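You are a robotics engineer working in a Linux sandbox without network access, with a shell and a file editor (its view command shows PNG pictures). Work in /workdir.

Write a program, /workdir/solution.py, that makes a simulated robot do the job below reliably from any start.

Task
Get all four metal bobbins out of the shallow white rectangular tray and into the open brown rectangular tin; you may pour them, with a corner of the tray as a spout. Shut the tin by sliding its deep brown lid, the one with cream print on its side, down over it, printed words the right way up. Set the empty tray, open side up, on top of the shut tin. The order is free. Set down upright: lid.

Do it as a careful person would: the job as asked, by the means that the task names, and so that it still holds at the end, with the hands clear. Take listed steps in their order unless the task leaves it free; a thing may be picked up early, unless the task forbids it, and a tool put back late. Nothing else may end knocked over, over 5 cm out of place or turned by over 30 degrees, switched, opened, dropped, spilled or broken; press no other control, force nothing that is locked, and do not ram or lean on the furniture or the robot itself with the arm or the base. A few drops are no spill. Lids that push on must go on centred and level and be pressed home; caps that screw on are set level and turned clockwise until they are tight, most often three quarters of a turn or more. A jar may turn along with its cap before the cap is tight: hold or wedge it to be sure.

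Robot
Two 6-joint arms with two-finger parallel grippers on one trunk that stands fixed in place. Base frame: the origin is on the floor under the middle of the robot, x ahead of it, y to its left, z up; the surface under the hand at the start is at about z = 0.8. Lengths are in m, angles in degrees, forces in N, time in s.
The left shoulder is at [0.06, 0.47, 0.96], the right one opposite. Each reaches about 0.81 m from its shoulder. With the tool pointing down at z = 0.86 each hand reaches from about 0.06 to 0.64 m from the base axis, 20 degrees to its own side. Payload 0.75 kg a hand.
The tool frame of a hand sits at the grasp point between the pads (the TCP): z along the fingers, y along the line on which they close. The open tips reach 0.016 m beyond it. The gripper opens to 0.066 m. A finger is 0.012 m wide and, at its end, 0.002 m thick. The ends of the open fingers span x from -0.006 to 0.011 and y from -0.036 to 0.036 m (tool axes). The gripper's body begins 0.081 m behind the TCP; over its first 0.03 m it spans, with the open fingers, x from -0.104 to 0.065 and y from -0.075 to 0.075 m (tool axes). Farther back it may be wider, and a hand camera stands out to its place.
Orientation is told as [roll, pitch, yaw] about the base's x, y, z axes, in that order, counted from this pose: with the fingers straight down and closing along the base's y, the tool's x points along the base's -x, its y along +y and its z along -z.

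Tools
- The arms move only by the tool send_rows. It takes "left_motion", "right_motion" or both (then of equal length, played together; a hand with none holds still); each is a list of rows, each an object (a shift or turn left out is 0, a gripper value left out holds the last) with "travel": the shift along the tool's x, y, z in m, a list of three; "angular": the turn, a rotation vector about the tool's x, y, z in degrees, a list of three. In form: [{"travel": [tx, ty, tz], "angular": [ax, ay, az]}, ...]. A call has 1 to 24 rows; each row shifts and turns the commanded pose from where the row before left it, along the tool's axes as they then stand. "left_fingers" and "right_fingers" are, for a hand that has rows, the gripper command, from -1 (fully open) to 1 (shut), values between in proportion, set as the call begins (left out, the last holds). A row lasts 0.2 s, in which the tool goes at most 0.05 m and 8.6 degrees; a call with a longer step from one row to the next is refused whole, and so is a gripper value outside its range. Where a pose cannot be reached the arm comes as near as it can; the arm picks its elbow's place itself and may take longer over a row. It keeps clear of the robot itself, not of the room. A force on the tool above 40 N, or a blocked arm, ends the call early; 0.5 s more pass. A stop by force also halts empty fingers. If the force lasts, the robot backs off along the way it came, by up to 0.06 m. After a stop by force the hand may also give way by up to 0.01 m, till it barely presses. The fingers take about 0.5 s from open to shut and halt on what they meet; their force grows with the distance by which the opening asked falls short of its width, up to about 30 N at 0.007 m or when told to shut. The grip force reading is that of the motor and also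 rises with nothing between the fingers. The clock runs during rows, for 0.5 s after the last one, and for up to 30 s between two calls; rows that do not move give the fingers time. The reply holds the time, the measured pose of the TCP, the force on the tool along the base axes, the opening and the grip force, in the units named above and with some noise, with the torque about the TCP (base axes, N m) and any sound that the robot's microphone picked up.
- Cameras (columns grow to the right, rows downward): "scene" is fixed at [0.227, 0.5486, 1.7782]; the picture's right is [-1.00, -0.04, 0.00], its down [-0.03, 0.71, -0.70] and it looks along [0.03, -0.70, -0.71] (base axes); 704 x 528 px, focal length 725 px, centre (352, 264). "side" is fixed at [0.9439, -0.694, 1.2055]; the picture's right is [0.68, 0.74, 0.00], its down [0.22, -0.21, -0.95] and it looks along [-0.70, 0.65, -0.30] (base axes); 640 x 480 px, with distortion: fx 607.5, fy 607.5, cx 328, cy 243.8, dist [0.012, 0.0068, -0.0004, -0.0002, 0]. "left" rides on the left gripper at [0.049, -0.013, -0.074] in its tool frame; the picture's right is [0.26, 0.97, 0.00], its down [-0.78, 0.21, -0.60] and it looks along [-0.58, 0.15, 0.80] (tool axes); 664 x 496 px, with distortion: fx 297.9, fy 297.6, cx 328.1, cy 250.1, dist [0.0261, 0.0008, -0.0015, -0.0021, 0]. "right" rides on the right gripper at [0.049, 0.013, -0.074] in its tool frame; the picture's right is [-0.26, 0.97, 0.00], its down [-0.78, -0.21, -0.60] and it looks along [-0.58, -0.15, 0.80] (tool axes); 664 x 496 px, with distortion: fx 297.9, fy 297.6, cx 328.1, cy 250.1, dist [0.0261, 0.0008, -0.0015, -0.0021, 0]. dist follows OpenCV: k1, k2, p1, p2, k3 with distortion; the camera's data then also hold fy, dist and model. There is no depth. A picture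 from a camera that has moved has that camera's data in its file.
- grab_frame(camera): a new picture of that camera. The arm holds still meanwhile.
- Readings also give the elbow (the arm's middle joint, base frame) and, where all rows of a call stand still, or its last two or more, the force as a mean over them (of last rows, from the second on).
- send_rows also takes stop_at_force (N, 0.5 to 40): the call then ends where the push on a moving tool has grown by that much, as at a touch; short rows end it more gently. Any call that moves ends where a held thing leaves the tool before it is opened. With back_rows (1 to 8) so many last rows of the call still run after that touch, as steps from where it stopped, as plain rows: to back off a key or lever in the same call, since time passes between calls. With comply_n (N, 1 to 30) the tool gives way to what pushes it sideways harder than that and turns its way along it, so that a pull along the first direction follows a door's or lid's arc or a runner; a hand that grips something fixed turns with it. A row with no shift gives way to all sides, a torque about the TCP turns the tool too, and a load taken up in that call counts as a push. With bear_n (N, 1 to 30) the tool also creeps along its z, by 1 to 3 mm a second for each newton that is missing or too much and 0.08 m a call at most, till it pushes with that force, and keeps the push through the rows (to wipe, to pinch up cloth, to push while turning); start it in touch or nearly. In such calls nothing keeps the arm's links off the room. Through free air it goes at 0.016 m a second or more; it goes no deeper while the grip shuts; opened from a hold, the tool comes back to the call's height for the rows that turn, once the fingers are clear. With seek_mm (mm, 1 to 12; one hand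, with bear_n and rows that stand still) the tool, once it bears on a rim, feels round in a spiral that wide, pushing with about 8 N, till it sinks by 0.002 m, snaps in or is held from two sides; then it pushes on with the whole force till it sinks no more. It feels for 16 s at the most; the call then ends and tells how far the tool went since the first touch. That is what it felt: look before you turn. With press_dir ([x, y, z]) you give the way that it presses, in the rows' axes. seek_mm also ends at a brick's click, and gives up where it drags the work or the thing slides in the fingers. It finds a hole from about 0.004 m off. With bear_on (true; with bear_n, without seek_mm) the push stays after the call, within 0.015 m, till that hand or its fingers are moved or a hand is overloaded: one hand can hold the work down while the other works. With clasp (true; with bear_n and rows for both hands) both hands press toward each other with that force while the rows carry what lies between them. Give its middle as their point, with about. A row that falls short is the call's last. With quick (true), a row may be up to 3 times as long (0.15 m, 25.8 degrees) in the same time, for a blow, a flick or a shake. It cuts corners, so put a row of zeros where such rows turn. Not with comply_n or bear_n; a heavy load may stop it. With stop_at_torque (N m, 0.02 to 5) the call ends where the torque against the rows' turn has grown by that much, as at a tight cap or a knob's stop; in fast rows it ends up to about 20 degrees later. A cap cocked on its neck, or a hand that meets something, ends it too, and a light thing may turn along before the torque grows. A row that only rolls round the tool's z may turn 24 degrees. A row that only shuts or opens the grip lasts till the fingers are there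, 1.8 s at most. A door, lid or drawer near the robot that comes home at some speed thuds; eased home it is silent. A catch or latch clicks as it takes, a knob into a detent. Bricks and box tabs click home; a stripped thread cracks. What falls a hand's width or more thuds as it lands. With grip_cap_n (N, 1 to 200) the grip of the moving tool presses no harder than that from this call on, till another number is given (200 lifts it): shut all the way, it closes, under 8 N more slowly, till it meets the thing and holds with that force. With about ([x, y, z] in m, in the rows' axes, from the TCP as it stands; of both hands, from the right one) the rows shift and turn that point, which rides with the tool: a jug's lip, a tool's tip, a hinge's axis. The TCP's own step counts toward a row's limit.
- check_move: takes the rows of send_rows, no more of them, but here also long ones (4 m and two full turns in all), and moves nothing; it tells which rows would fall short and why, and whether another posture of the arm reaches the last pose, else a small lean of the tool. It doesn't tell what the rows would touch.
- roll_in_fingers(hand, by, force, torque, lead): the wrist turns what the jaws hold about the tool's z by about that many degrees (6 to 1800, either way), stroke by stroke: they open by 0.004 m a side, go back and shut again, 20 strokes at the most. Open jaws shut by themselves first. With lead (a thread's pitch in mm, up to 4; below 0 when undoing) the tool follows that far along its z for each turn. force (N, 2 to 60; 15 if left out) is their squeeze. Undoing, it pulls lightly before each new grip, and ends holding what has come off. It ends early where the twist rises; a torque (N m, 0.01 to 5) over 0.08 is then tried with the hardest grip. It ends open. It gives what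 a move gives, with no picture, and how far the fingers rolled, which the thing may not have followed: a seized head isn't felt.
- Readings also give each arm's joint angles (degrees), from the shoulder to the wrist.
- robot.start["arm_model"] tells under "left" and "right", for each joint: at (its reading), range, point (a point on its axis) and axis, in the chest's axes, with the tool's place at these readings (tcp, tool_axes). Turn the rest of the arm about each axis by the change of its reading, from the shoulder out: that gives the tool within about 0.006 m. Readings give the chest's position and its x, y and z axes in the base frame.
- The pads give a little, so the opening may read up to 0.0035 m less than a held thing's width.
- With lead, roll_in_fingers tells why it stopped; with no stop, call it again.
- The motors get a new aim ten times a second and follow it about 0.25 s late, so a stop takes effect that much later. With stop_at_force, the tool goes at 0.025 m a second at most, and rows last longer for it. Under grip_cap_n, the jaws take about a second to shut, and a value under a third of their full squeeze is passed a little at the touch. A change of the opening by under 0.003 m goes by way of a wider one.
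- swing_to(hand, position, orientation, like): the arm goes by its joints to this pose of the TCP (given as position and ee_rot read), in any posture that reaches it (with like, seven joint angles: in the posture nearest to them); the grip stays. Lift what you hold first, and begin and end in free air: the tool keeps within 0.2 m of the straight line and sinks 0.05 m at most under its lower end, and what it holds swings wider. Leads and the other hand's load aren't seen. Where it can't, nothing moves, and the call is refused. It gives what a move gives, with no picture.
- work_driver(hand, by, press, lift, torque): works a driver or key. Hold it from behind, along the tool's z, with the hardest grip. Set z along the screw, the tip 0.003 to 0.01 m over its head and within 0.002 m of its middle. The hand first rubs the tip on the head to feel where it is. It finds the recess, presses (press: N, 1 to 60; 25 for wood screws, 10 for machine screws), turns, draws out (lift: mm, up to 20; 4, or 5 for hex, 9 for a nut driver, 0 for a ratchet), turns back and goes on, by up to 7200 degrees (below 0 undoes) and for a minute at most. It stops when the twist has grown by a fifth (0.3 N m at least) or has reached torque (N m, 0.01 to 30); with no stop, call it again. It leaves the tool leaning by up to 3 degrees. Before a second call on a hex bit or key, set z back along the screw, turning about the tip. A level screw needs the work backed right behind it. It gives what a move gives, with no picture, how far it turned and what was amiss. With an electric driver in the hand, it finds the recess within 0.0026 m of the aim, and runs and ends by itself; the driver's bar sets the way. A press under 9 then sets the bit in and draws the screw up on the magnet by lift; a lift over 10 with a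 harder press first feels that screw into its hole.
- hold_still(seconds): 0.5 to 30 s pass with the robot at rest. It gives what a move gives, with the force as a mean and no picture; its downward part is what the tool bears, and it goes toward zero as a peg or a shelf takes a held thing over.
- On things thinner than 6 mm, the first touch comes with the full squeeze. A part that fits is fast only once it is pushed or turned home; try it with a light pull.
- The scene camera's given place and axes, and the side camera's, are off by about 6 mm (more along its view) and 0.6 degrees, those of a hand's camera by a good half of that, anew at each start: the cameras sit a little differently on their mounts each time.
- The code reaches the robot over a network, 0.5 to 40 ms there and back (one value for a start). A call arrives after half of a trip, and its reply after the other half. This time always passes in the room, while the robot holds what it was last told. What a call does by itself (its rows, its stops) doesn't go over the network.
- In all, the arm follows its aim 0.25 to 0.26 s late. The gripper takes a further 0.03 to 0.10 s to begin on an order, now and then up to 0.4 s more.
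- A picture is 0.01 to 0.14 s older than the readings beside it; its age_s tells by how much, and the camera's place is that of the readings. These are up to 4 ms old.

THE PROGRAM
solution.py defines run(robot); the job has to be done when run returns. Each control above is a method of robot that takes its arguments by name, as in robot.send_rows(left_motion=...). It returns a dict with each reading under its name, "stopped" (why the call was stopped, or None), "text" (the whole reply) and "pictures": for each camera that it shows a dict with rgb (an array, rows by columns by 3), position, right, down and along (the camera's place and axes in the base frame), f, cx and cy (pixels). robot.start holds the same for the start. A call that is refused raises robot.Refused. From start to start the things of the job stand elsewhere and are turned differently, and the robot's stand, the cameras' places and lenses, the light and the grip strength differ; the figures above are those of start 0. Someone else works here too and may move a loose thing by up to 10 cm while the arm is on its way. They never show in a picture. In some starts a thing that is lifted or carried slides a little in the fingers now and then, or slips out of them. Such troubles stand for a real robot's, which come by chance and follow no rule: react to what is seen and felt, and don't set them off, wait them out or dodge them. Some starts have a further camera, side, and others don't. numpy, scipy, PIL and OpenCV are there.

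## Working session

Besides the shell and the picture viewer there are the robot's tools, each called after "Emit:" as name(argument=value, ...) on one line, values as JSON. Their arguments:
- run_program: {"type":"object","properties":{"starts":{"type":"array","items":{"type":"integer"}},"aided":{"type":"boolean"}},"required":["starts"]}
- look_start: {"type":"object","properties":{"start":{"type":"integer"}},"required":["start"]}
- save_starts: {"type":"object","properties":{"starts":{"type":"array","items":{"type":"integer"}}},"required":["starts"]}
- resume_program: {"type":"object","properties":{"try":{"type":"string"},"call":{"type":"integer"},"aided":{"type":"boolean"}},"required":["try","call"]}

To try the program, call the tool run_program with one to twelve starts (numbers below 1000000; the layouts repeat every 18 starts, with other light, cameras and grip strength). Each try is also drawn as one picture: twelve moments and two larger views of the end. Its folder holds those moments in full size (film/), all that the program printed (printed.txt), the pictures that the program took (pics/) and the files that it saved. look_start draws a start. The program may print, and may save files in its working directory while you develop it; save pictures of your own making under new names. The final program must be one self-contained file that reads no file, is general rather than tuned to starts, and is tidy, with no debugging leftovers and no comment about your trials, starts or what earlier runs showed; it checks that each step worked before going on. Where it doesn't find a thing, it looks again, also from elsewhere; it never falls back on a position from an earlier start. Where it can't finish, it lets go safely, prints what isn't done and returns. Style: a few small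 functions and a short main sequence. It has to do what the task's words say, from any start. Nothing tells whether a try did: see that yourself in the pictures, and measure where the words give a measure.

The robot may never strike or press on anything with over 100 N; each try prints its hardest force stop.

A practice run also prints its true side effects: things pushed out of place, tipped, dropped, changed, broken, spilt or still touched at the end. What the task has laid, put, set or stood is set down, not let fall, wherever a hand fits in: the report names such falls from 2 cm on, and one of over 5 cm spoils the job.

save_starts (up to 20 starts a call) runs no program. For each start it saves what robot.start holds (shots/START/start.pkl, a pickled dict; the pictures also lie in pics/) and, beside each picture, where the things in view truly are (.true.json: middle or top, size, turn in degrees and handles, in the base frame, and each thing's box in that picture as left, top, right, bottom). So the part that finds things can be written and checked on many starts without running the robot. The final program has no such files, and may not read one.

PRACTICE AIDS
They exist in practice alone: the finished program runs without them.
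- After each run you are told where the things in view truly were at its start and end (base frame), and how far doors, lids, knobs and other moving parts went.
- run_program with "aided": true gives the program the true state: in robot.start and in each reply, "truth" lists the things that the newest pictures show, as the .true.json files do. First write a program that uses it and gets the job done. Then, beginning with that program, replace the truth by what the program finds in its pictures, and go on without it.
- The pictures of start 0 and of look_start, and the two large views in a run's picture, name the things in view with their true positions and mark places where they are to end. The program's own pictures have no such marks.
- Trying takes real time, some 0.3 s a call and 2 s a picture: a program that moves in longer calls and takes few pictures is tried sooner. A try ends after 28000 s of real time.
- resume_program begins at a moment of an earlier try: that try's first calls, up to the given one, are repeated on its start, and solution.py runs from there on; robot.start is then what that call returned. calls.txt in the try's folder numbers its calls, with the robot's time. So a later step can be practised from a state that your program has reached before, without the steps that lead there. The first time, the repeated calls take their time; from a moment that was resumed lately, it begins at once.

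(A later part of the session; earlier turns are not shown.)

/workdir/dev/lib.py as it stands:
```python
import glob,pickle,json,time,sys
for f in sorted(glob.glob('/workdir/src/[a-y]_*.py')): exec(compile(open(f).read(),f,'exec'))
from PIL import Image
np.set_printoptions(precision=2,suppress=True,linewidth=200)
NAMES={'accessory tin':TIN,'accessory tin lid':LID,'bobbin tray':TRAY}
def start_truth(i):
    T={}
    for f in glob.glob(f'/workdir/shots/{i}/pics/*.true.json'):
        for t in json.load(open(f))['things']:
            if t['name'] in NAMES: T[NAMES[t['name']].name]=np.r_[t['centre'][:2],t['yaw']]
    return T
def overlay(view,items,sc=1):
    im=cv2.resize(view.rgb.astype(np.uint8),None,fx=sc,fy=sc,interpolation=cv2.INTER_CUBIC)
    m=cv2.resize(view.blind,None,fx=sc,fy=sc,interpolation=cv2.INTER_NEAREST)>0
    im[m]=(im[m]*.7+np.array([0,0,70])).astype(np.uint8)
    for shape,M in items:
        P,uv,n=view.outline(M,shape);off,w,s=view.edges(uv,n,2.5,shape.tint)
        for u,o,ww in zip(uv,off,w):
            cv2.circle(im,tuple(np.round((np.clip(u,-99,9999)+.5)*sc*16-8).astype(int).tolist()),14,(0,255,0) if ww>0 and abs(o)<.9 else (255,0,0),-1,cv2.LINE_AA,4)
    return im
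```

```bash
cd /workdir; for s in 109 110 113 115 117 118 119 120 123 124; do echo == $s; grep -n -v '^   ' runs/011_start$s/printed.txt | grep -v '^[0-9]*:\(right\|left\|real\) ' | cut -c1-200; grep 'False\|!!' runs/011_start$s/printed.txt | cut -c1-130; done; echo; grep -v '^      g' runs/011_start114/printed.txt | cut -c1-150 | sed -n 1,75p
```

```text
== 109
93:the fingers missed the bobbin
173:the left hand met something
   spot 32 left tin False share 0.75 at 0.347 -0.021 60.3 moved 0.0 true err [-10.1  -7.8] 1.3
== 110
121:the fingers missed the lid
132:the lid has been moved
143:stopped in row 4 (right hand): the held thing left the tool; the commanded pose is now the measured one
   spot 33 left tin False share 0.75 at 0.297 0.037 -78.2 moved 0.0 true err [-1.1 -9.8] 1.8
   spot 162 right lid False share 0.02 at 0.487 -0.120 78.9 moved 0.0 true err [-67.1  19.4] 1.9
   spot 164 right lid False share 0.00 at 0.487 -0.120 78.9 moved 0.0 true err [-67.1  19.4] 1.9
   spot 166 right lid False share 0.02 at 0.487 -0.120 78.9 moved 0.0 true err [-67.1  19.4] 1.9
   spot 168 right lid False share 0.03 at 0.487 -0.120 78.9 moved 0.0 true err [-67.1  19.4] 1.9
   !! stopped 187 stopped in row 4 (right hand): the held thing left the tool; the commanded pose is now the measured one :: time:
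   spot 193 right lid False share 0.00 at 0.560 -0.132 77.9 moved 0.0 true err [6.2 2.2] 2.9
   spot 195 right lid False share 0.00 at 0.560 -0.132 77.9 moved 0.0 true err [6.2 2.2] 2.9
   spot 197 right lid False share 0.00 at 0.560 -0.132 77.9 moved 0.0 true err [6.2 2.2] 2.9
== 113
== 115
118:the right hand met something
123:the lid has been moved
164:the tin is not shut
195:the tin is not to be found
   spot 200 right lid False share 0.00 at 0.425 0.003 70.2 moved 0.0 true err [-4.6 -1.6] -0.8
   spot 202 right lid False share 0.00 at 0.425 0.003 70.2 moved 0.0 true err [-4.6 -1.6] -0.8
   spot 204 right lid False share 0.00 at 0.425 0.003 70.2 moved 0.0 true err [-4.6 -1.6] -0.8
   spot 206 right lid False share 0.00 at 0.425 0.003 70.2 moved 0.0 true err [-4.6 -1.6] -0.8
   spot 208 right lid False share 0.00 at 0.425 0.003 70.2 moved 0.0 true err [-4.6 -1.6] -0.8
   spot 210 right lid False share 0.00 at 0.425 0.003 70.2 moved 0.0 true err [-4.6 -1.6] -0.8
   spot 212 right tin False share 0.00 at 0.417 0.001 70.2 moved 0.0 true err [-13.5  -3.9] -0.8
   spot 214 right tin False share 0.00 at 0.417 0.001 70.2 moved 0.0 true err [-13.5  -3.9] -0.8
   spot 216 right tin False share 0.00 at 0.417 0.001 70.2 moved 0.0 true err [-13.5  -3.9] -0.8
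   spot 221 left tin False share 0.00 at 0.417 0.001 70.2 moved 0.0 true err [-13.5  -3.9] -0.8
   spot 223 left tin False share 0.00 at 0.417 0.001 70.2 moved 0.0 true err [-13.5  -3.9] -0.8
   spot 225 left tin False share 0.00 at 0.417 0.001 70.2 moved 0.0 true err [-13.5  -3.9] -0.8
   spot 227 left tin False share 0.00 at 0.417 0.001 70.2 moved 0.0 true err [-13.5  -3.9] -0.8
   spot 229 left tin False share 0.00 at 0.417 0.001 70.2 moved 0.0 true err [-13.5  -3.9] -0.8
   spot 231 left tin False share 0.00 at 0.417 0.001 70.2 moved 0.0 true err [-13.5  -3.9] -0.8
   spot 233 left tin False share 0.00 at 0.417 0.001 70.2 moved 0.0 true err [-13.5  -3.9] -0.8
   spot 235 left tin False share 0.00 at 0.417 0.001 70.2 moved 0.0 true err [-13.5  -3.9] -0.8
   spot 237 left tin False share 0.00 at 0.417 0.001 70.2 moved 0.0 true err [-13.5  -3.9] -0.8
   spot 239 left tin False share 0.00 at 0.417 0.001 70.2 moved 0.0 true err [-13.5  -3.9] -0.8
   spot 241 left tin False share 0.00 at 0.417 0.001 70.2 moved 0.0 true err [-13.5  -3.9] -0.8
   spot 243 left tin False share 0.00 at 0.417 0.001 70.2 moved 0.0 true err [-13.5  -3.9] -0.8
   spot 246 right tin False share 0.00 at 0.417 0.001 70.2 moved 0.0 true err [-13.5  -3.9] -0.8
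   spot 248 right tin False share 0.00 at 0.417 0.001 70.2 moved 0.0 true err [-13.5  -3.9] -0.8
   spot 250 right tin False share 0.00 at 0.417 0.001 70.2 moved 0.0 true err [-13.5  -3.9] -0.8
   spot 252 right tin False share 0.00 at 0.417 0.001 70.2 moved 0.0 true err [-13.5  -3.9] -0.8
   spot 254 right tin False share 0.00 at 0.417 0.001 70.2 moved 0.0 true err [-13.5  -3.9] -0.8
   spot 256 right tin False share 0.00 at 0.417 0.001 70.2 moved 0.0 true err [-13.5  -3.9] -0.8
   spot 259 left tin False share 0.00 at 0.417 0.001 70.2 moved 0.0 true err [-13.5  -3.9] -0.8
   spot 261 left tin False share 0.00 at 0.417 0.001 70.2 moved 0.0 true err [-13.5  -3.9] -0.8
   spot 263 left tin False share 0.00 at 0.417 0.001 70.2 moved 0.0 true err [-13.5  -3.9] -0.8
   spot 266 right tin False share 0.00 at 0.417 0.001 70.2 moved 0.0 true err [-13.5  -3.9] -0.8
   spot 268 right tin False share 0.00 at 0.417 0.001 70.2 moved 0.0 true err [-13.5  -3.9] -0.8
   spot 270 right tin False share 0.00 at 0.417 0.001 70.2 moved 0.0 true err [-13.5  -3.9] -0.8
== 117
== 118
   spot 3 right lid False share 0.00 at 0.000 0.000 0.0 moved 0.0 true err [-355.  310.] 8.0
   spot 5 right lid False share 0.00 at 0.000 0.000 0.0 moved 0.0 true err [-355.  310.] 8.0
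   spot 15 right tin False share 0.77 at 0.364 -0.174 -30.8 moved 0.0 true err [-6.4 -7.8] 1.2
   spot 139 right lid False share 0.76 at 0.345 -0.319 -10.1 moved 0.0 true err [-9.8 -8.5] -2.1
== 119
45:the fingers missed the bobbin
== 120
65:the bobbin is no longer there
106:the fingers missed the bobbin
   spot 31 right tin False share 0.74 at 0.377 -0.067 -47.5 moved 0.0 true err [-2.3  1.8] -0.5
   spot 97 right tin False share 0.71 at 0.374 -0.067 -47.6 moved 0.0 true err [-4.5  1.6] -0.6
   spot 164 right lid False share 0.69 at 0.330 -0.316 68.2 moved 0.0 true err [-3.3  0.8] -0.8
== 123
   spot 5 right tin False share 0.00 at 0.000 0.000 0.0 moved 0.0 true err [-435.  228.] 45.0
   spot 120 right tin False share 0.75 at 0.436 -0.228 -45.6 moved 0.0 true err [0.6 0. ] -0.6
   spot 141 right lid False share 0.80 at 0.372 -0.345 -14.9 moved 0.0 true err [0.4 0.1] -0.9
   spot 155 right tin False share 0.78 at 0.437 -0.228 -45.3 moved 0.0 true err [ 2.3 -0.5] -0.3
== 124
   spot 139 right lid False share 0.68 at 0.491 -0.136 -63.5 moved 0.0 true err [-9.9 -1.9] 0.5
   spot 187 right lid False share 0.00 at 0.318 -0.049 -165.6 moved 0.0 true err [-12.9  -4.9] 0.4
   spot 189 right lid False share 0.00 at 0.318 -0.049 -165.6 moved 0.0 true err [-12.9  -4.9] 0.4

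   spot 3 right lid False share 0.00 at 0.000 0.000 0.0 moved 0.0 true err [-343.  411.] -17.0
   spot 5 right lid False share 0.00 at 0.000 0.000 0.0 moved 0.0 true err [-343.  411.] -17.0
   spot 7 right lid False share 0.00 at 0.000 0.000 0.0 moved 0.0 true err [-343.  411.] -17.0
   spot 9 right lid True share 0.99 at 0.345 -0.407 13.8 moved 533.6 true err [2.2 4.1] -3.2
   spot 11 right tin True share 1.00 at 0.413 -0.213 40.2 moved 464.5 true err [0.9 5.3] -2.8
   spot 13 right tray True share 0.97 at 0.303 0.065 87.4 moved 310.0 true err [1.1 4.9] -2.6
   bobbins 13 [0.1 3.9] [0.1 5.4] [2.1 5.4] [2.6 3.9]
   spot 15 right tin True share 1.00 at 0.414 -0.213 40.3 moved 1.7 true err [1.9 4.5] -2.7
   spot 15 right lid True share 0.98 at 0.342 -0.410 16.2 moved 4.3 true err [-1.4  1.2] -0.8
   spot 17 right tin True share 1.00 at 0.412 -0.219 42.5 moved 1.7 true err [-0.3 -0.6] -0.5
   spot 17 right tray True share 0.99 at 0.301 0.062 89.8 moved 1.0 true err [-1.3  1.9] -0.2
   spot 19 right tray True share 1.00 at 0.300 0.062 89.8 moved 0.7 true err [-2.   2.1] -0.2
   spot 21 right tray True share 0.99 at 0.300 0.061 89.9 moved 0.8 true err [-2.   1.3] -0.1
   spot 23 right tray True share 1.00 at 0.300 0.061 89.9 moved 0.2 true err [-2.2  1.4] -0.1
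   bobbins 23 [-2.4  1.4]
   grip 31 right 0 -> 0.0196 force 33.0
   spot 37 right tin False share 0.67 at 0.410 -0.218 42.8 moved 0.0 true err [-1.5  0.5] -0.2
   spot 37 right lid True share 0.83 at 0.342 -0.410 16.4 moved 0.3 true err [-1.1  1. ] -0.6
   spot 39 right tin True share 0.98 at 0.411 -0.217 42.8 moved 0.2 true err [-1.4  0.8] -0.2
   spot 41 right tin True share 1.00 at 0.410 -0.217 42.8 moved 0.1 true err [-1.6  0.8] -0.2
   spot 41 right lid True share 0.94 at 0.342 -0.410 16.4 moved 0.3 true err [-1.2  0.9] -0.6
   grip 48 right 0.033 -> 0.0334 force 0.0
   spot 54 right tray True share 0.99 at 0.298 0.053 90.1 moved 8.7 true err [-2.8  1. ] 0.1
   bobbins 54 [-1.8  0. ] [-1.8  0.5]
   spot 56 right tray True share 1.00 at 0.298 0.054 90.1 moved 0.6 true err [-2.6  1.5] 0.1
   bobbins 56 [-1.3  1. ]
   grip 64 right 0 -> 0.0198 force 33.1
   spot 70 right tin False share 0.74 at 0.410 -0.217 42.8 moved 0.0 true err [-1.6  0.6] -0.2
   spot 70 right lid True share 0.85 at 0.342 -0.410 16.5 moved 0.1 true err [-1.4  0.8] -0.5
   spot 72 right tin True share 0.96 at 0.410 -0.217 42.9 moved 0.1 true err [-1.5  0.7] -0.1
   spot 74 right tin True share 1.00 at 0.410 -0.217 42.8 moved 0.1 true err [-1.6  0.7] -0.2
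   spot 74 right lid True share 0.94 at 0.342 -0.410 16.5 moved 0.1 true err [-1.4  0.7] -0.5
   grip 81 right 0.033 -> 0.0333 force 0.1
   spot 87 right tray True share 0.99 at 0.298 0.053 90.1 moved 0.5 true err [-2.6  5.1] 0.1
   bobbins 87 [-2.6  5.6] [-2.1  5.1]
   spot 89 right tray True share 0.95 at 0.297 0.052 90.1 moved 1.9 true err [-4.   3.8] 0.1
   bobbins 89
the bobbin is no longer there
   spot 91 right tray True share 0.99 at 0.297 0.052 90.1 moved 0.4 true err [-3.8  3.6] 0.1
   bobbins 91 [-3.8  4.1] [-3.3  3.6]
   spot 94 right tray True share 0.98 at 0.298 0.051 90.1 moved 0.6 true err [-3.3  3.4] 0.1
   bobbins 94 [-3.3  3.6]
   grip 102 right 0 -> 0.0199 force 33.1
   spot 109 right tin False share 0.67 at 0.410 -0.217 43.0 moved 0.0 true err [-1.6  1.1] -0.0
   spot 109 right lid True share 0.83 at 0.342 -0.410 16.6 moved 0.0 true err [-0.9  1.4] -0.4
   spot 111 right tin True share 0.98 at 0.410 -0.217 43.0 moved 0.1 true err [-1.6  1.2] 0.0
   spot 113 right tin True share 1.00 at 0.410 -0.217 43.0 moved 0.1 true err [-1.6  1.2] -0.0
   spot 113 right lid True share 0.92 at 0.342 -0.410 16.6 moved 0.1 true err [-1.   1.4] -0.4
   grip 120 right 0.033 -> 0.0326 force 0.1
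   spot 126 right tray True share 0.87 at 0.298 0.051 90.2 moved 0.2 true err [-4.1  8.3] 0.2
   bobbins 126 [-3.6  3.8]
   bobbins 128
the bobbin is no longer there
   spot 131 right tray True share 0.99 at 0.300 0.045 90.3 moved 6.6 true err [-2.4  1.9] 0.3
   bobbins 131 [-2.4  2.4]
   spot 133 right tray True share 1.00 at 0.300 0.044 90.4 moved 0.6 true err [-2.4  1.3] 0.4
   bobbins 133 [-8.9 -1.1]
   grip 141 right 0 -> 0.0 force 26.3
the fingers missed the bobbin
   grip 142 right 0.012 -> 0.0119 force 0.0
   spot 148 right tray True share 0.99 at 0.306 0.039 88.9 moved 8.3 true err [-2.3  1.6] -0.1
   bobbins 148 [-2.3  2.6]
   spot 151 right tray True share 0.95 at 0.306 0.038 88.9 moved 0.7 true err [-2.1  1. ] -0.1
   bobbins 151 [-2.3  1.1]
the right hand met something
   spot 164 right tray True share 1.00 at 0.307 0.039 89.0 moved 1.5 true err [-3.3 -3.8] -0.0
   bobbins 164
   spot 166 right tray True share 0.99 at 0.308 0.041 89.2 moved 2.2 true err [-2.5 -1.7] 0.2
   bobbins 166 [-2.5 -0.7]
   spot 168 right tray True share 1.00 at 0.308 0.042 89.1 moved 0.4 true err [-2.2 -1.4] 0.1
   bobbins 168 [-3.  -0.7]
the right hand met something
   spot 181 right tray True share 1.00 at 0.309 0.050 89.6 moved 8.6 true err [-1.8 -0.8] 0.6
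   bobbins 181
   spot 183 right tray True share 0.99 at 0.309 0.051 89.5 moved 1.1 true err [-2.1  0.2] 0.5
```

```bash
cd /workdir && cat dev/ov.py dev/logs.py; ls runs/011_start125
```

```text
exec(open('/workdir/dev/logs.py').read())
if __name__=='__main__':
    s,L=load_log(sys.argv[1]);ims=[]
    for k,e in enumerate(L):
        if str(e['n']) in sys.argv[3:]:
            e,v,W,items=prepared(L,k)
            im=overlay(v,items+[(b,inv(W.eye(v))@W.pose(b)) for b in W.levels],1);cv2.putText(im,str(e['n']),(5,20),0,.7,(255,255,0),2);ims.append(cv2.resize(im,(664,496)))
    while len(ims)%2: ims.append(ims[0]*0)
    Image.fromarray(np.vstack([np.hstack(ims[i:i+2]) for i in range(0,len(ims),2)])).save(sys.argv[2])
exec(open('/workdir/dev/lib.py').read())
BOX={b.name:b for b in (TIN,LID,TRAY)}
def load_log(run):
    s,L=pickle.load(open(run+'/log.pkl','rb'));K={h:Chain(s,h) for h in('left','right')}
    for e in L:
        W=World();W.x,W.P=e['x'].copy(),e['P'].copy();W.levels={BOX[n]:l for n,l in e['levels'].items()}
        pic=dict(e['picture'],rgb=cv2.imdecode(e['jpg'],1))
        arm=None if e['q'] is None else SimpleNamespace(hand=e['camera'],chain=K[e['camera']],q=e['q'])
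        e['view']=View(e['camera'],pic,arm);e['W']=W;e['arm']=arm
    return s,L
BOX['bobbin']=BOBBIN
def prepared(L,k):
    e=L[k];v=e['view'];W=L[min(k+1,len(L)-1)]['W'];items=[]
    if e['arm']:
        M=inv(W.mount(v))
        for part in Fingers(e['width']).parts: v.cover(M,part)
    lv=dict(e['W'].levels);lv.update(W.levels);W=copy.copy(W);W.levels=lv
    if e['load']:
        b=BOX[e['load'][0]];nxt=L[min(k+1,len(L)-1)]['load'];held=e['load'][1]
        if b is not BOBBIN: items.append((b,M@held))
    return e,v,W,items
calls.txt
film
film.png
log.pkl
pics
printed.txt
solution.py
```

```bash
cd /workdir && python3 dev/ov.py runs/011_start114 /tmp/a.png 37 89 128 133 && python3 dev/ov.py runs/011_start125 /tmp/b.png 83 85; sed -n '/bobbins 151/,/bobbins 181/p' runs/011_start114/printed.txt | cut -c1-150
```

```text
   bobbins 151 [-2.3  1.1]
      g153 z 0.887 err [ 1.4 -3.  -1.1] [ 0.2 -0.2 -0.2] F 4.3 w 0.0329 
      g154 z 0.870 err [-2.5 -2.5 -3.3] [-0.7  0.3 -0.2] F 0.5 w 0.0329 
      g155 z 0.855 err [ 0.9 -0.  -0.1] [ 0.2 -0.1  0.1] F 2.6 w 0.0329 
      g156 z 0.842 err [ 0.3 -0.7 -0.8] [-0.   0.1  0. ] F 1.3 w 0.0329 
      g157 z 0.831 err [-0.1  0.2  0.5] [-0.   0.1  0. ] F 3.0 w 0.0329 
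      g158 z 0.821 err [2.6 3.3 9.3] [ 0.9 -0.4 -0.1] F 8.4 w 0.0326 
the right hand met something
      g159 z 0.837 err [-1.9 -1.8 -4.2] [-1.1  0.3 -0. ] F -5.2 w 0.0327 
      g160 z 0.849 err [-1.9 -4.  -9.2] [-1.4  0.8  0.1] F -9.3 w 0.0327 
      g161 z 0.866 err [ 0.4 -3.8 -0.3] [-0.7  0.1 -0.3] F -9.6 w 0.0327 
   spot 164 right tray True share 1.00 at 0.307 0.039 89.0 moved 1.5 true err [-3.3 -3.8] -0.0
   bobbins 164
   spot 166 right tray True share 0.99 at 0.308 0.041 89.2 moved 2.2 true err [-2.5 -1.7] 0.2
   bobbins 166 [-2.5 -0.7]
   spot 168 right tray True share 1.00 at 0.308 0.042 89.1 moved 0.4 true err [-2.2 -1.4] 0.1
   bobbins 168 [-3.  -0.7]
      g170 z 0.887 err [ 0.9 -2.4  2.1] [-0.1  0.   0.1] F 2.1 w 0.033 
      g171 z 0.870 err [-0.2 -1.9 -1. ] [-0.1  0.1  0.3] F 0.8 w 0.033 
      g172 z 0.855 err [ 0.4 -0.1 -1.6] [-0.1  0.1 -0.3] F 0.4 w 0.033 
      g173 z 0.842 err [ 1.4 -0.5  1.1] [-0.1 -0.2 -0. ] F 1.4 w 0.033 
      g174 z 0.831 err [-0.9 -0.5 -0.1] [ 0.  -0.4  0.1] F 2.3 w 0.033 
      g175 z 0.821 err [2.1 5.6 9. ] [ 1.  -0.7  0.1] F 6.6 w 0.0327 
the right hand met something
      g176 z 0.836 err [-1.9 -0.6 -5. ] [-0.4  0.7  0.1] F -2.9 w 0.0331 
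      g177 z 0.848 err [-0.9 -3.8 -9.3] [-1.3  0.5  0.2] F -7.9 w 0.0331 
      g178 z 0.865 err [-0.  -1.5 -0.4] [-0.8  0.2 -0.4] F -8.8 w 0.0331 
   spot 181 right tray True share 1.00 at 0.309 0.050 89.6 moved 8.6 true err [-1.8 -0.8] 0.6
   bobbins 181
```

View /tmp/a.png

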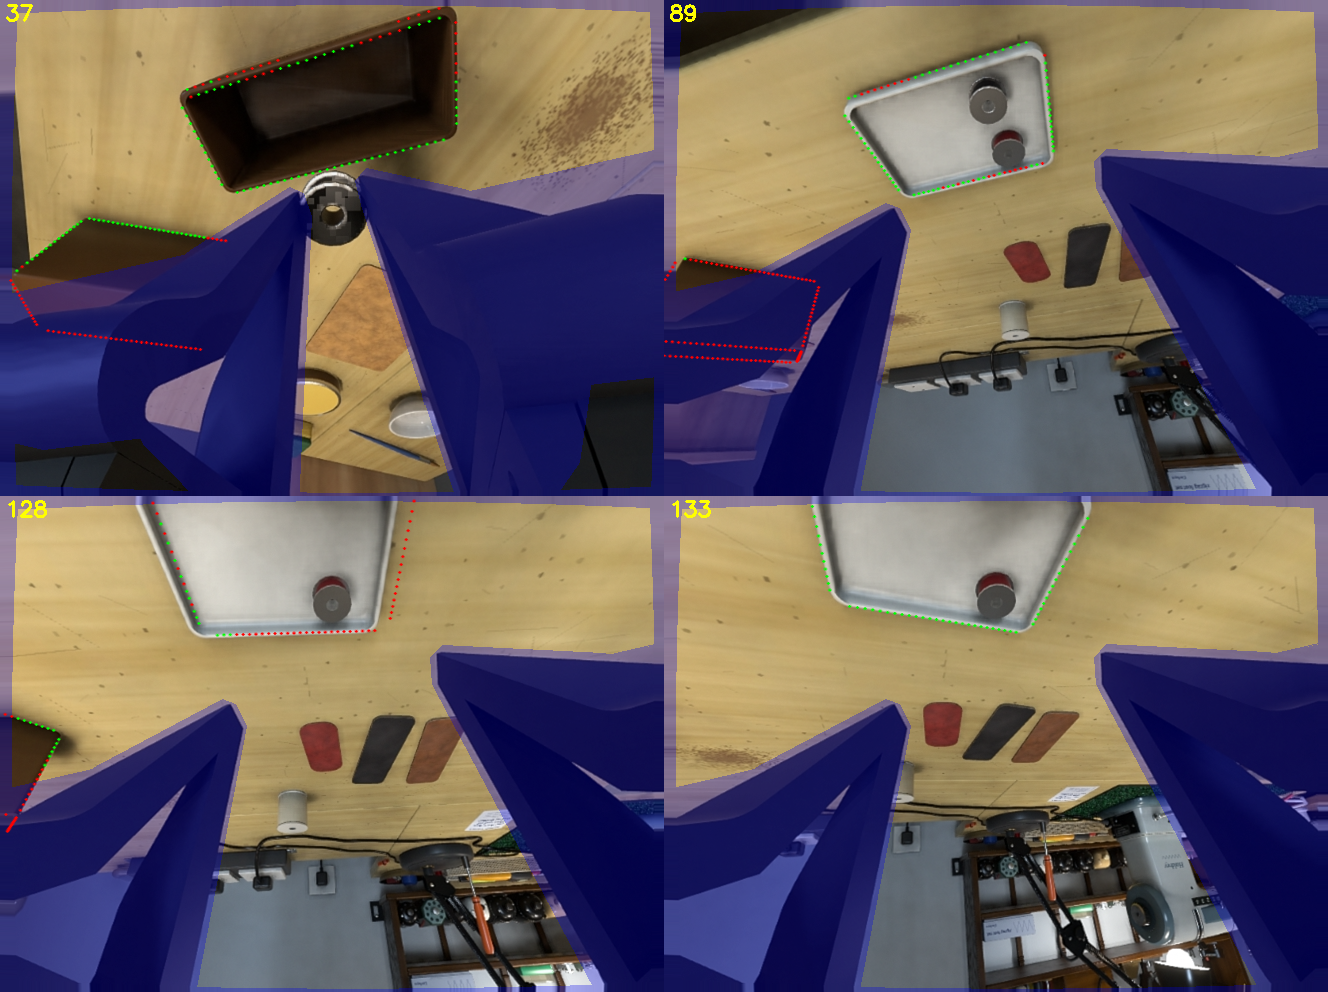

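View /tmp/b.png

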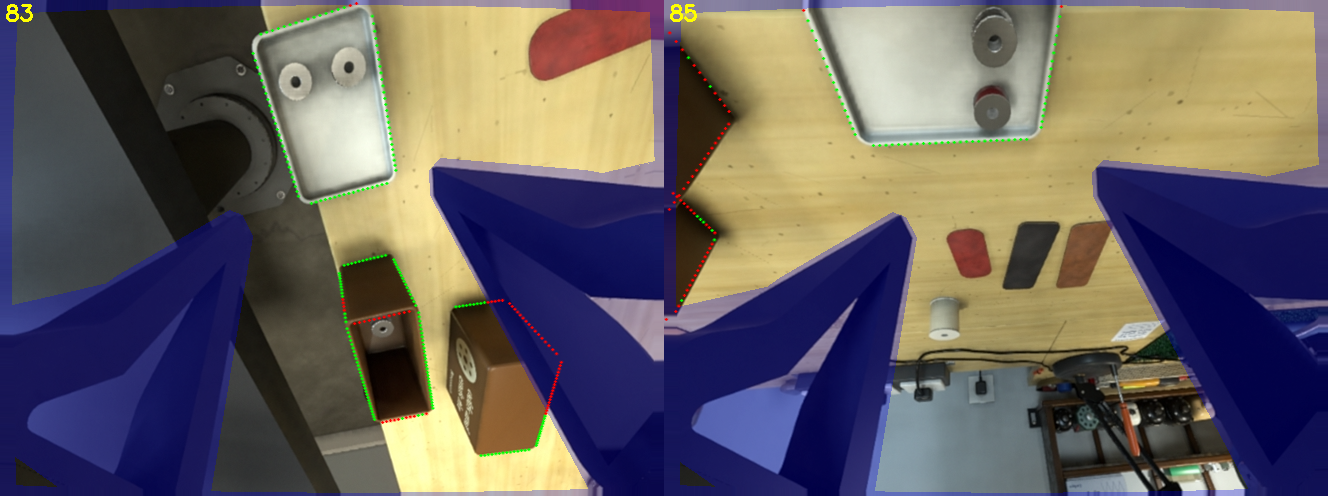

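```bash
cd /workdir && sed -n '110,160p' runs/011_start110/printed.txt | cut -c1-175; echo ======; sed -n '106,126p' runs/011_start115/printed.txt | cut -c1-175; echo =====; sed -n '168,178p' runs/011_start109/printed.txt | cut -c1-175; python3 dev/ov.py runs/011_start115 /tmp/a.png 200 202 204 274 275 276 277 278 279; grep -n 'spot 27[0-9]\|spot 28' runs/011_start115/printed.txt | cut -c1-120
```

```text
   spot 143 right tin True share 0.77 at 0.298 0.043 -78.5 moved 4.0 true err [-0.2 -4.4] 1.5
   spot 145 right lid True share 1.00 at 0.481 -0.123 79.5 moved 2.1 true err [-1.5  1.4] 1.5
   spot 147 right lid True share 0.99 at 0.482 -0.122 79.4 moved 1.4 true err [-0.4  2.2] 1.4
   spot 147 right tin True share 0.98 at 0.299 0.047 -78.4 moved 2.8 true err [1.3 0.2] 1.6
   spot 147 right tray True share 0.92 at 0.368 0.228 -89.4 moved 1.7 true err [-1.3  4.4] 0.6
   spot 149 right lid True share 0.96 at 0.487 -0.120 78.9 moved 0.5 true err [4.9 4.4] 0.9
      g151 z 0.899 err [-1.6  0.8 -2.8] [0.1 0.1 0.4] F 6.0 w 0.0659 
      g152 z 0.885 err [-0.1 -0.3 -2.5] [-0.2  0.4 -0.1] F 0.7 w 0.0659 
      g153 z 0.873 err [1.5 1.3 1.2] [ 0.3 -0.3  0.2] F 5.3 w 0.0659 
      g154 z 0.863 err [-1.9  1.2 -1.9] [-0.   0.2  0.5] F 0.9 w 0.0659 
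   grip 155 right 0 -> 0.0 force 25.9
the fingers missed the lid
   grip 156 right 0.012 -> 0.0117 force 0.1
      g157 z 0.866 err [-2.1 -1.7 -5.6] [-0.6  0.7  0.2] F -5.7 w 0.0117 
      g158 z 0.878 err [-1.7 -0.6 -4.5] [-0.4  0.5  0.2] F -8.6 w 0.0117 
      g159 z 0.895 err [0.3 0.9 2.5] [ 0.3 -0.3 -0.2] F -4.1 w 0.0117 
   spot 162 right lid False share 0.02 at 0.487 -0.120 78.9 moved 0.0 true err [-67.1  19.4] 1.9
   spot 164 right lid False share 0.00 at 0.487 -0.120 78.9 moved 0.0 true err [-67.1  19.4] 1.9
   spot 166 right lid False share 0.02 at 0.487 -0.120 78.9 moved 0.0 true err [-67.1  19.4] 1.9
   spot 168 right lid False share 0.03 at 0.487 -0.120 78.9 moved 0.0 true err [-67.1  19.4] 1.9
   spot 173 right lid True share 0.84 at 0.558 -0.134 78.4 moved 72.2 true err [3.7 5.1] 1.4
   spot 175 right lid True share 0.93 at 0.557 -0.134 78.3 moved 0.3 true err [3.4 5.2] 1.3
the lid has been moved
   spot 177 right lid True share 1.00 at 0.558 -0.133 78.3 moved 1.1 true err [4.1 6.1] 1.3
      g179 z 0.897 err [-2.5 -0.3 -6.6] [0.  0.6 0.2] F 5.7 w 0.0657 
      g180 z 0.884 err [ 1.9 -2.7  5.7] [ 0.3 -0.5 -0.2] F 2.8 w 0.0657 
      g181 z 0.872 err [ 1.7  1.7 -0.3] [ 0.  -0.7  0.2] F 3.4 w 0.0657 
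      g182 z 0.863 err [-2.4  2.2 -1.9] [ 0.3  0.6 -0. ] F 4.1 w 0.0657 
      g183 z 0.863 err [ 0.7  1.2 -1.7] [ 0.2  0.5 -0.1] F -0.6 w 0.0657 
   grip 184 right 0 -> 0.0572 force 32.3
      g185 z 0.867 err [-1.5 -0.6 -2.7] [-0.3  0.5  0.4] F -5.6 w 0.058 rel [-222.4 -218.7    0. ] dyaw -23.0 tilt 0 0 base [0.298, 0.047, 0.837] est-true [5.9 1.3 1.5]
      g186 z 0.879 err [ -2.9  -2.  -10.4] [-0.7  1.1  0.3] F -9.0 w 0.0572 rel [-223.3 -218.5    4. ] dyaw -23.0 tilt 1 0 base [0.298, 0.047, 0.837] est-true [4.9 1.1 1.8]
   !! stopped 187 stopped in row 4 (right hand): the held thing left the tool; the commanded pose is now the measured one :: time: 302.5 | left_position: [0.3345, 0.4311, 1.10
stopped in row 4 (right hand): the held thing left the tool; the commanded pose is now the measured one
   grip 188 right 0.012 -> 0.012 force 0.0
      g189 z 0.909 err [-1.7 -1.  -6.1] [-0.2  0.5  0.1] F -5.8 w 0.012 
      g190 z 0.921 err [-1.5 -0.6 -6.4] [-0.3  0.7 -0. ] F -7.7 w 0.012 
   spot 193 right lid False share 0.00 at 0.560 -0.132 77.9 moved 0.0 true err [6.2 2.2] 2.9
   spot 195 right lid False share 0.00 at 0.560 -0.132 77.9 moved 0.0 true err [6.2 2.2] 2.9
   spot 197 right lid False share 0.00 at 0.560 -0.132 77.9 moved 0.0 true err [6.2 2.2] 2.9
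   spot 202 right lid True share 0.89 at 0.552 -0.134 76.7 moved 8.4 true err [-1.9  0. ] 1.7
   spot 204 right lid True share 0.99 at 0.560 -0.126 76.5 moved 11.1 true err [5.8 8. ] 1.5
      g206 z 0.897 err [-0.5  2.5 -2. ] [ 0.1 -0.3 -0.2] F 5.5 w 0.0657 
      g207 z 0.884 err [-1.3 -1.8 -5. ] [-0.4  0.5 -0.3] F 0.0 w 0.0657 
      g208 z 0.872 err [ 0.6  0.2 -0.9] [-0.1 -0.1  0.1] F 0.6 w 0.0657 
      g209 z 0.863 err [ 0.7 -0.8  1.2] [-0.1 -0.2  0.1] F -0.3 w 0.0657 
   grip 210 right 0 -> 0.0571 force 33.0
      g211 z 0.870 err [-0.6  0.4 -1.2] [-0.1  0.4  0.2] F -6.6 w 0.0571 rel [-220.7 -221.     6. ] dyaw -24.0 tilt 0 0 base [0.298, 0.047, 0.837] est-true [6.7 7.2 0.1]
      g212 z 0.882 err [-0.8  0.  -3.5] [-0.   0.1 -0.2] F -5.7 w 0.0571 rel [-220.7 -221.    16. ] dyaw -24.0 tilt 0 0 base [0.298, 0.047, 0.837] est-true [ 6.3  6.8 -0.2]
      g213 z 0.899 err [-2.4 -0.1 -3.5] [-0.2  0.6  0.1] F -10.5 w 0.0571 rel [-220.4 -219.1   32. ] dyaw -24.0 tilt 0 0 base [0.298, 0.047, 0.837] est-true [7.  6.7 0.8]
   load 216 lid change [-0.17 -0.38 -8.53  0.06  1.49 -0.13] rel [ -68.1 -109.8  118. ] dyaw -20.0 tilt 2 0 base [0.298, 0.047, 0.837] est-true [ 5.1  4.6 -1.8]
======
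   bobbins 133
   spot 136 right tin True share 0.97 at 0.414 -0.001 69.8 moved 0.2 true err [-7.3 -3.8] -1.2
   spot 138 right tin True share 0.90 at 0.415 0.000 69.9 moved 1.6 true err [-6.  -2.9] -1.1
   spot 138 right tray True share 1.00 at 0.298 0.102 89.9 moved 0.9 true err [-4.8 -1.1] -0.1
   spot 140 right lid True share 1.00 at 0.389 -0.238 -47.3 moved 0.7 true err [-3.4 -5.2] -1.3
   spot 142 right lid True share 0.89 at 0.388 -0.237 -45.9 moved 1.4 true err [-4.  -3.9] 0.1
   spot 142 right tin True share 0.86 at 0.416 0.001 70.1 moved 0.7 true err [-5.  -2.1] -0.9
   spot 142 right tray True share 0.95 at 0.298 0.102 90.1 moved 0.5 true err [-4.8 -1.1] 0.1
   spot 144 right lid True share 1.00 at 0.387 -0.235 -46.2 moved 0.4 true err [-4.7 -2.5] -0.2
      g146 z 0.899 err [ 0.1 -1.  -1.6] [ 0.2 -0.2 -0. ] F 5.8 w 0.0662 
      g147 z 0.885 err [1.7 1.4 4.5] [ 0.6 -0.6 -0.2] F 12.1 w 0.0661 
      g148 z 0.873 err [ 5.7  7.9 14.6] [ 1.9 -2.   0.2] F 24.1 w 0.0662 
the right hand met something
      g149 z 0.894 err [-2.3 -4.1 -4.3] [-0.3  0.9 -0.2] F -8.3 w 0.0662 
      g150 z 0.906 err [-0.1 -2.1 -0.3] [-0.1  0.4 -0.4] F -9.8 w 0.0662 
      g151 z 0.923 err [-0.  -0.5  0.1] [ 0.1 -0.2  0.4] F -9.8 w 0.0662 
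   spot 154 right lid True share 0.99 at 0.428 -0.265 -44.6 moved 50.5 true err [-7.9 -5.3] -0.6
the lid has been moved
   spot 156 right lid True share 1.00 at 0.431 -0.265 -44.6 moved 2.7 true err [-5.2 -5.4] -0.6
      g158 z 0.899 err [-0.7 -0.3  0.9] [-0.1 -0.2 -0.2] F 6.7 w 0.0662 
      g159 z 0.885 err [-0.3 -0.3  0.1] [-0.   0.1  0.1] F 6.3 w 0.0662 
=====
   spot 207 right lid True share 0.99 at 0.366 -0.016 57.9 moved 1.1 true err [-0.9 -2.9] -0.1
   spot 212 left lid True share 0.79 at 0.368 -0.014 58.7 moved 2.2 true err [ 0.8 -1.5] 0.7
   spot 214 left lid True share 0.96 at 0.363 -0.015 57.9 moved 4.7 true err [-3.8 -2.4] -0.1
   spot 216 left tray True share 1.00 at 0.281 0.149 -91.5 moved 0.2 true err [ 2.6 -2.1] -0.5
      g218 z 0.888 err [ 0.3 -1.1  7.5] [-0.6 -0.5  0.5] F 6.3 w 0.0224 
the left hand met something
      g219 z 0.902 err [-1.9  1.8 -1.4] [0.2 0.3 0.1] F -9.1 w 0.0224 
      g220 z 0.914 err [-0.3  0.3  0.9] [ 0.2  0.2 -0.3] F -6.1 w 0.0224 
   spot 223 left tray True share 0.99 at 0.281 0.149 -91.5 moved 0.2 true err [ 2.7 -2.1] -0.5
      g225 z 0.888 err [-1.  -1.2  4.4] [-0.6 -0.5  0.3] F 7.3 w 0.0222 
      g226 z 0.870 err [-1.6 -0.3  0.9] [ 0.1 -0.1  0. ] F 5.9 w 0.0222 
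194:   spot 270 right tin False share 0.00 at 0.417 0.001 70.2 moved 0.0 true err [-13.5  -3.9] -0.8
196:   spot 272 right lid True share 0.86 at 0.424 0.007 71.3 moved 3.8 true err [-5.9  1.9] 0.3
197:   spot 277 right tray True share 0.99 at 0.295 0.104 89.3 moved 4.0 true err [-7.6  1.2] -0.7
198:   spot 277 right lid True share 1.00 at 0.425 0.006 71.0 moved 1.0 true err [-5.4  1.3] 0.0
199:   spot 279 right tray True share 0.97 at 0.297 0.104 89.8 moved 1.6 true err [-5.8  0.6] -0.2
200:   spot 281 right tray True share 0.99 at 0.298 0.103 89.5 moved 1.3 true err [-5.  -0.4] -0.5
```

View /tmp/a.png

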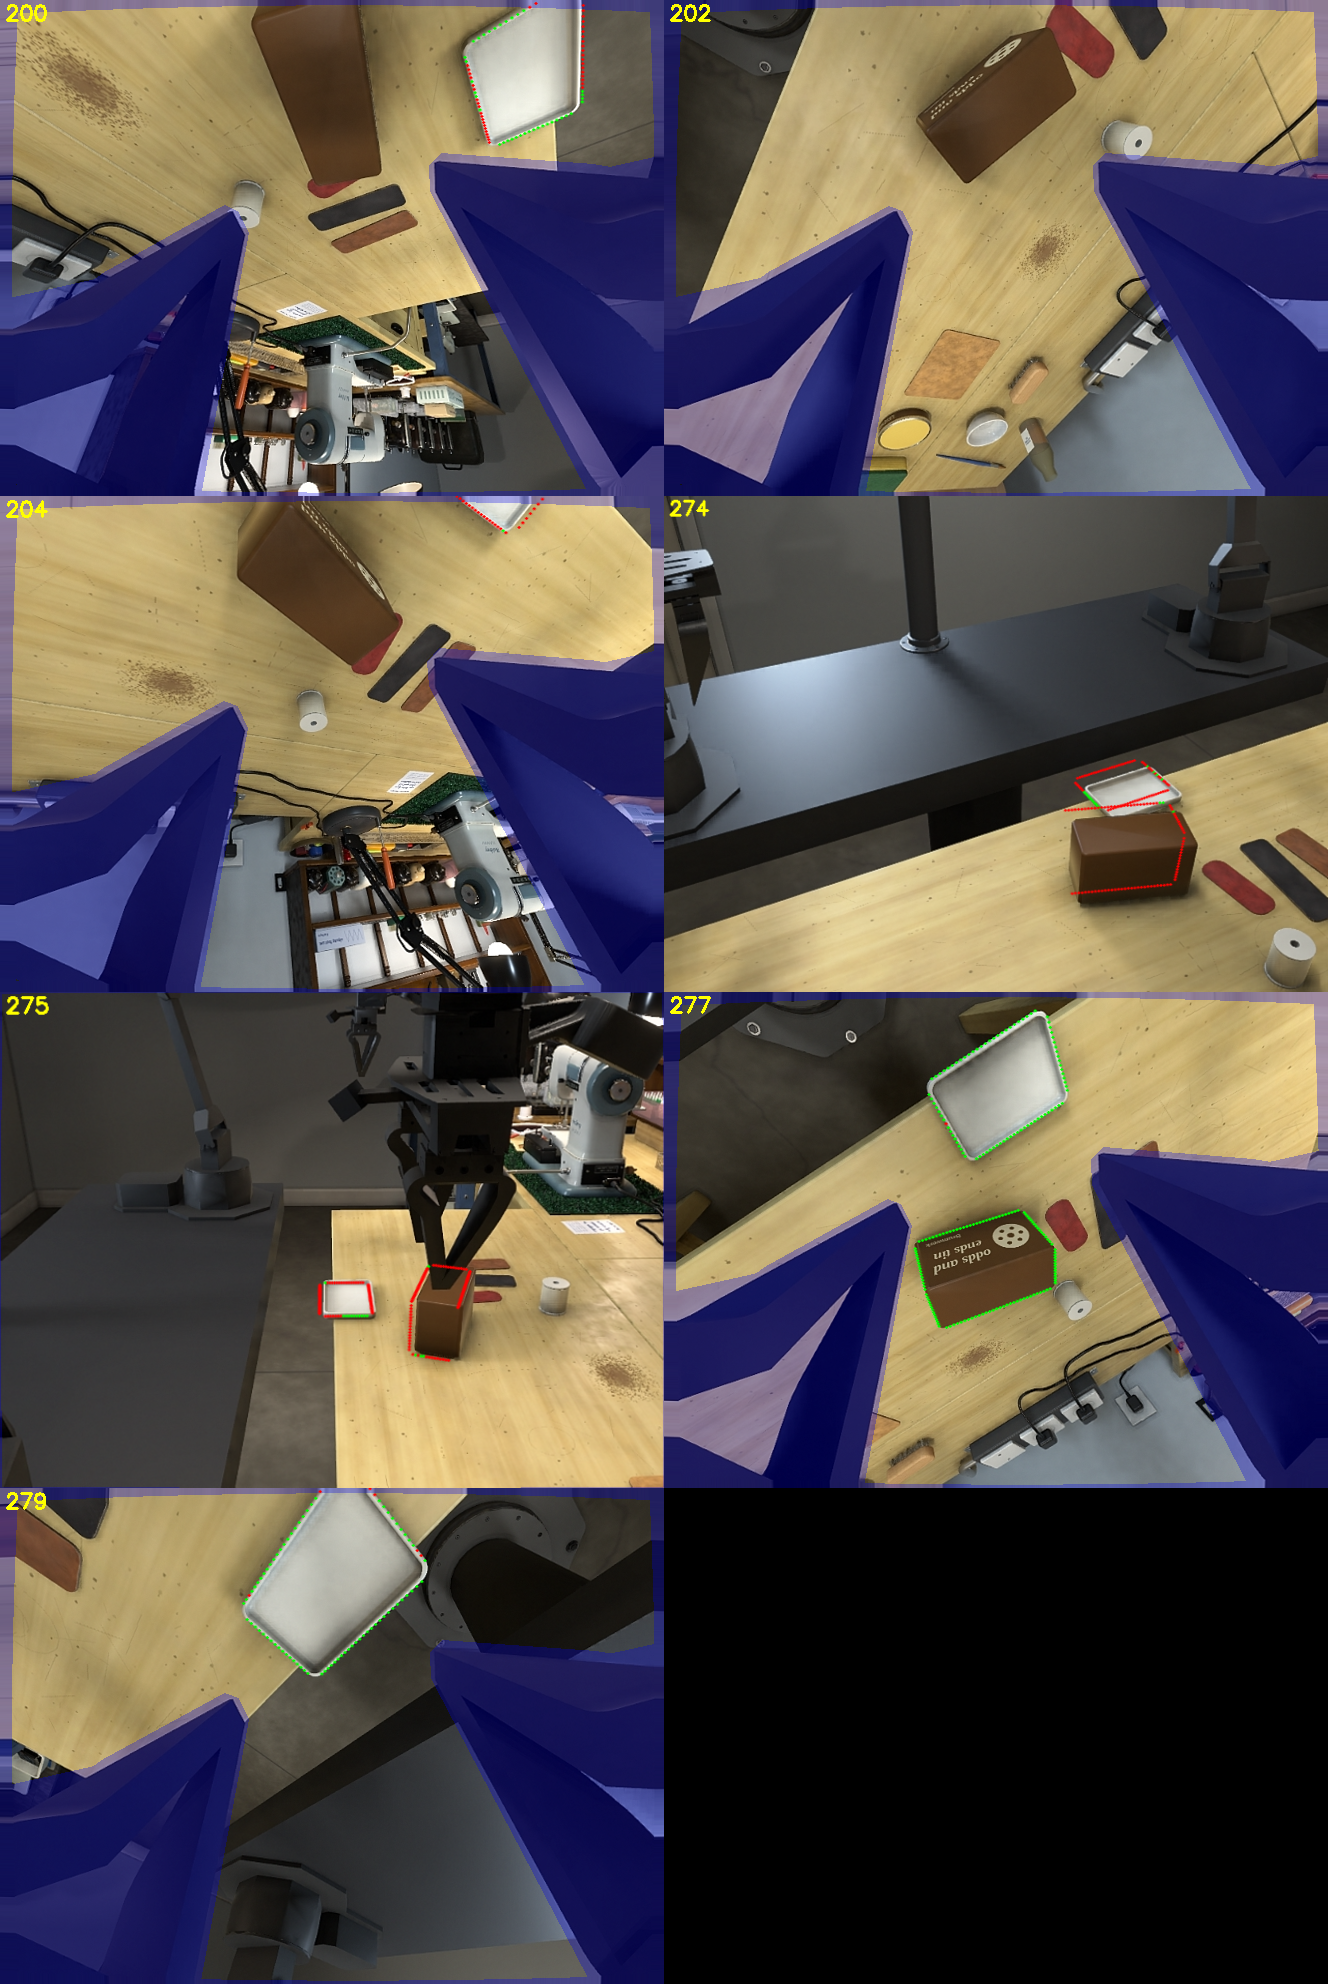

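```bash
cd /workdir && for s in 109 119 120; do echo == $s; grep -B7 'missed the bobbin' runs/011_start$s/printed.txt | cut -c1-110; done; echo; for s in 109 110 113 115 117 118 119 120 123 124 114 125; do echo $s $(grep -B1 'grip .* 0 -> 0.0\(1\|2\| \)' runs/011_start$s/printed.txt | grep '      g' | sed 's/.*err \[ *[-0-9.]* *[-0-9.]* *\([-0-9.]*\) *\].* F \([-0-9.]*\).*/\1(\2)/') ; done; cat dev/lib.py | head -40
```

```text
== 109
      g111 z 0.890 err [ 0.3 -2.   6.8] [-1.  -0.8  0.1] F 5.3 w 0.0331 
      g112 z 0.872 err [-0.7 -0.1 -0.2] [ 0.3  0.3 -0.3] F 6.6 w 0.0331 
      g113 z 0.856 err [-0.2  0.2 -0.1] [-0.1 -0.1  0.2] F 5.8 w 0.0331 
      g114 z 0.842 err [0.8 0.1 0.5] [-0.2 -0.2  0.3] F 6.8 w 0.0331 
      g115 z 0.830 err [0.3 0.  0.4] [0. 0. 0.] F 6.2 w 0.0331 
      g116 z 0.820 err [-0.1  0.1  0.2] [ 0.   0.  -0.1] F 8.4 w 0.0331 
   grip 117 left 0 -> 0.0 force 24.8
the fingers missed the bobbin
== 119
      g48 z 0.890 err [-0.3  1.2  0.4] [-0.   0.2  0.1] F 0.3 w 0.033 
      g49 z 0.872 err [ 1.2 -2.6 -3. ] [-0.7 -0.4 -0.1] F 6.6 w 0.033 
      g50 z 0.856 err [-0.1 -1.6 -2.8] [-0.6  0.2 -0.2] F 1.9 w 0.033 
      g51 z 0.842 err [-0.2 -0.2 -1.5] [ 0.  0. -0.] F 6.0 w 0.033 
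      g52 z 0.830 err [-0.2 -0.  -0.3] [ 0.   0.  -0.1] F 5.6 w 0.033 
      g53 z 0.820 err [0.2 0.1 0.3] [ 0.1 -0.  -0.1] F 6.4 w 0.0329 
   grip 54 right 0 -> 0.0 force 25.7
the fingers missed the bobbin
== 120
      g120 z 0.882 err [-2.3 -3.7 -0.5] [-0.4  0.1 -0.1] F 1.5 w 0.0333 
      g121 z 0.866 err [ 1.4 -1.   0.3] [-0.2 -0.1  0.1] F 2.6 w 0.0333 
      g122 z 0.852 err [-0.6 -0.5  0.5] [ 0.  -0.1  0.2] F 2.5 w 0.0333 
      g123 z 0.840 err [ 0.3 -1.7 -0.7] [-0.1 -0.3  0.3] F 3.0 w 0.0333 
      g124 z 0.830 err [0.7 2.4 0.8] [ 0.1 -0.   0.1] F 2.7 w 0.0333 
      g125 z 0.821 err [0.7 1.6 1.1] [ 0.2 -0.3  0.2] F 5.2 w 0.0333 
   grip 126 right 0 -> 0.0 force 23.4
the fingers missed the bobbin

109 1.1(6.7) -0.2(5.2) -0.3(6.7) 0.2(8.4) -0.4(7.0)
110 0.6(7.5) 0.4(6.3) 0.8(6.4) 0.3(10.8) -1.9(0.9)
113 0.2(7.1) 0.3(7.3) 0.8(6.1) 0.3(10.3)
115 -0.5(7.2) -0.5(7.9) 0.7(5.4) 0.4(6.8)
117 0.2(6.1) -0.1(7.1) 0.2(8.5) 0.8(5.6)
118 0.3(7.0) 0.7(5.9) 0.1(5.7) 1.(2.4)
119 -0.(7.6) 0.3(6.4) -0.3(6.1) 0.5(8.0) 1.8(5.8)
120 0.2(7.6) 0.3(5.4) 0.9(7.9) 1.1(5.2) 1.7(3.9)
123 0.(5.6) 0.3(9.8) 0.8(3.4) 0.6(8.9)
124 1.2(8.1) 0.7(8.7) 1.(8.4) 1.9(6.0)
114 -0.1(5.6) 0.2(3.9) 0.7(5.8) 1.5(5.9) 2.(3.1)
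125 0.6(6.9) 0.7(7.3)
import glob,pickle,json,time,sys
for f in sorted(glob.glob('/workdir/src/[a-y]_*.py')): exec(compile(open(f).read(),f,'exec'))
from PIL import Image
np.set_printoptions(precision=2,suppress=True,linewidth=200)
NAMES={'accessory tin':TIN,'accessory tin lid':LID,'bobbin tray':TRAY}
def start_truth(i):
    T={}
    for f in glob.glob(f'/workdir/shots/{i}/pics/*.true.json'):
        for t in json.load(open(f))['things']:
            if t['name'] in NAMES: T[NAMES[t['name']].name]=np.r_[t['centre'][:2],t['yaw']]
    return T
def overlay(view,items,sc=1):
    im=cv2.resize(view.rgb.astype(np.uint8),None,fx=sc,fy=sc,interpolation=cv2.INTER_CUBIC)
    m=cv2.resize(view.blind,None,fx=sc,fy=sc,interpolation=cv2.INTER_NEAREST)>0
    im[m]=(im[m]*.7+np.array([0,0,70])).astype(np.uint8)
    for shape,M in items:
        P,uv,n=view.outline(M,shape);off,w,s=view.edges(uv,n,2.5,shape.tint)
        for u,o,ww in zip(uv,off,w):
            cv2.circle(im,tuple(np.round((np.clip(u,-99,9999)+.5)*sc*16-8).astype(int).tolist()),14,(0,255,0) if ww>0 and abs(o)<.9 else (255,0,0),-1,cv2.LINE_AA,4)
    return im
```

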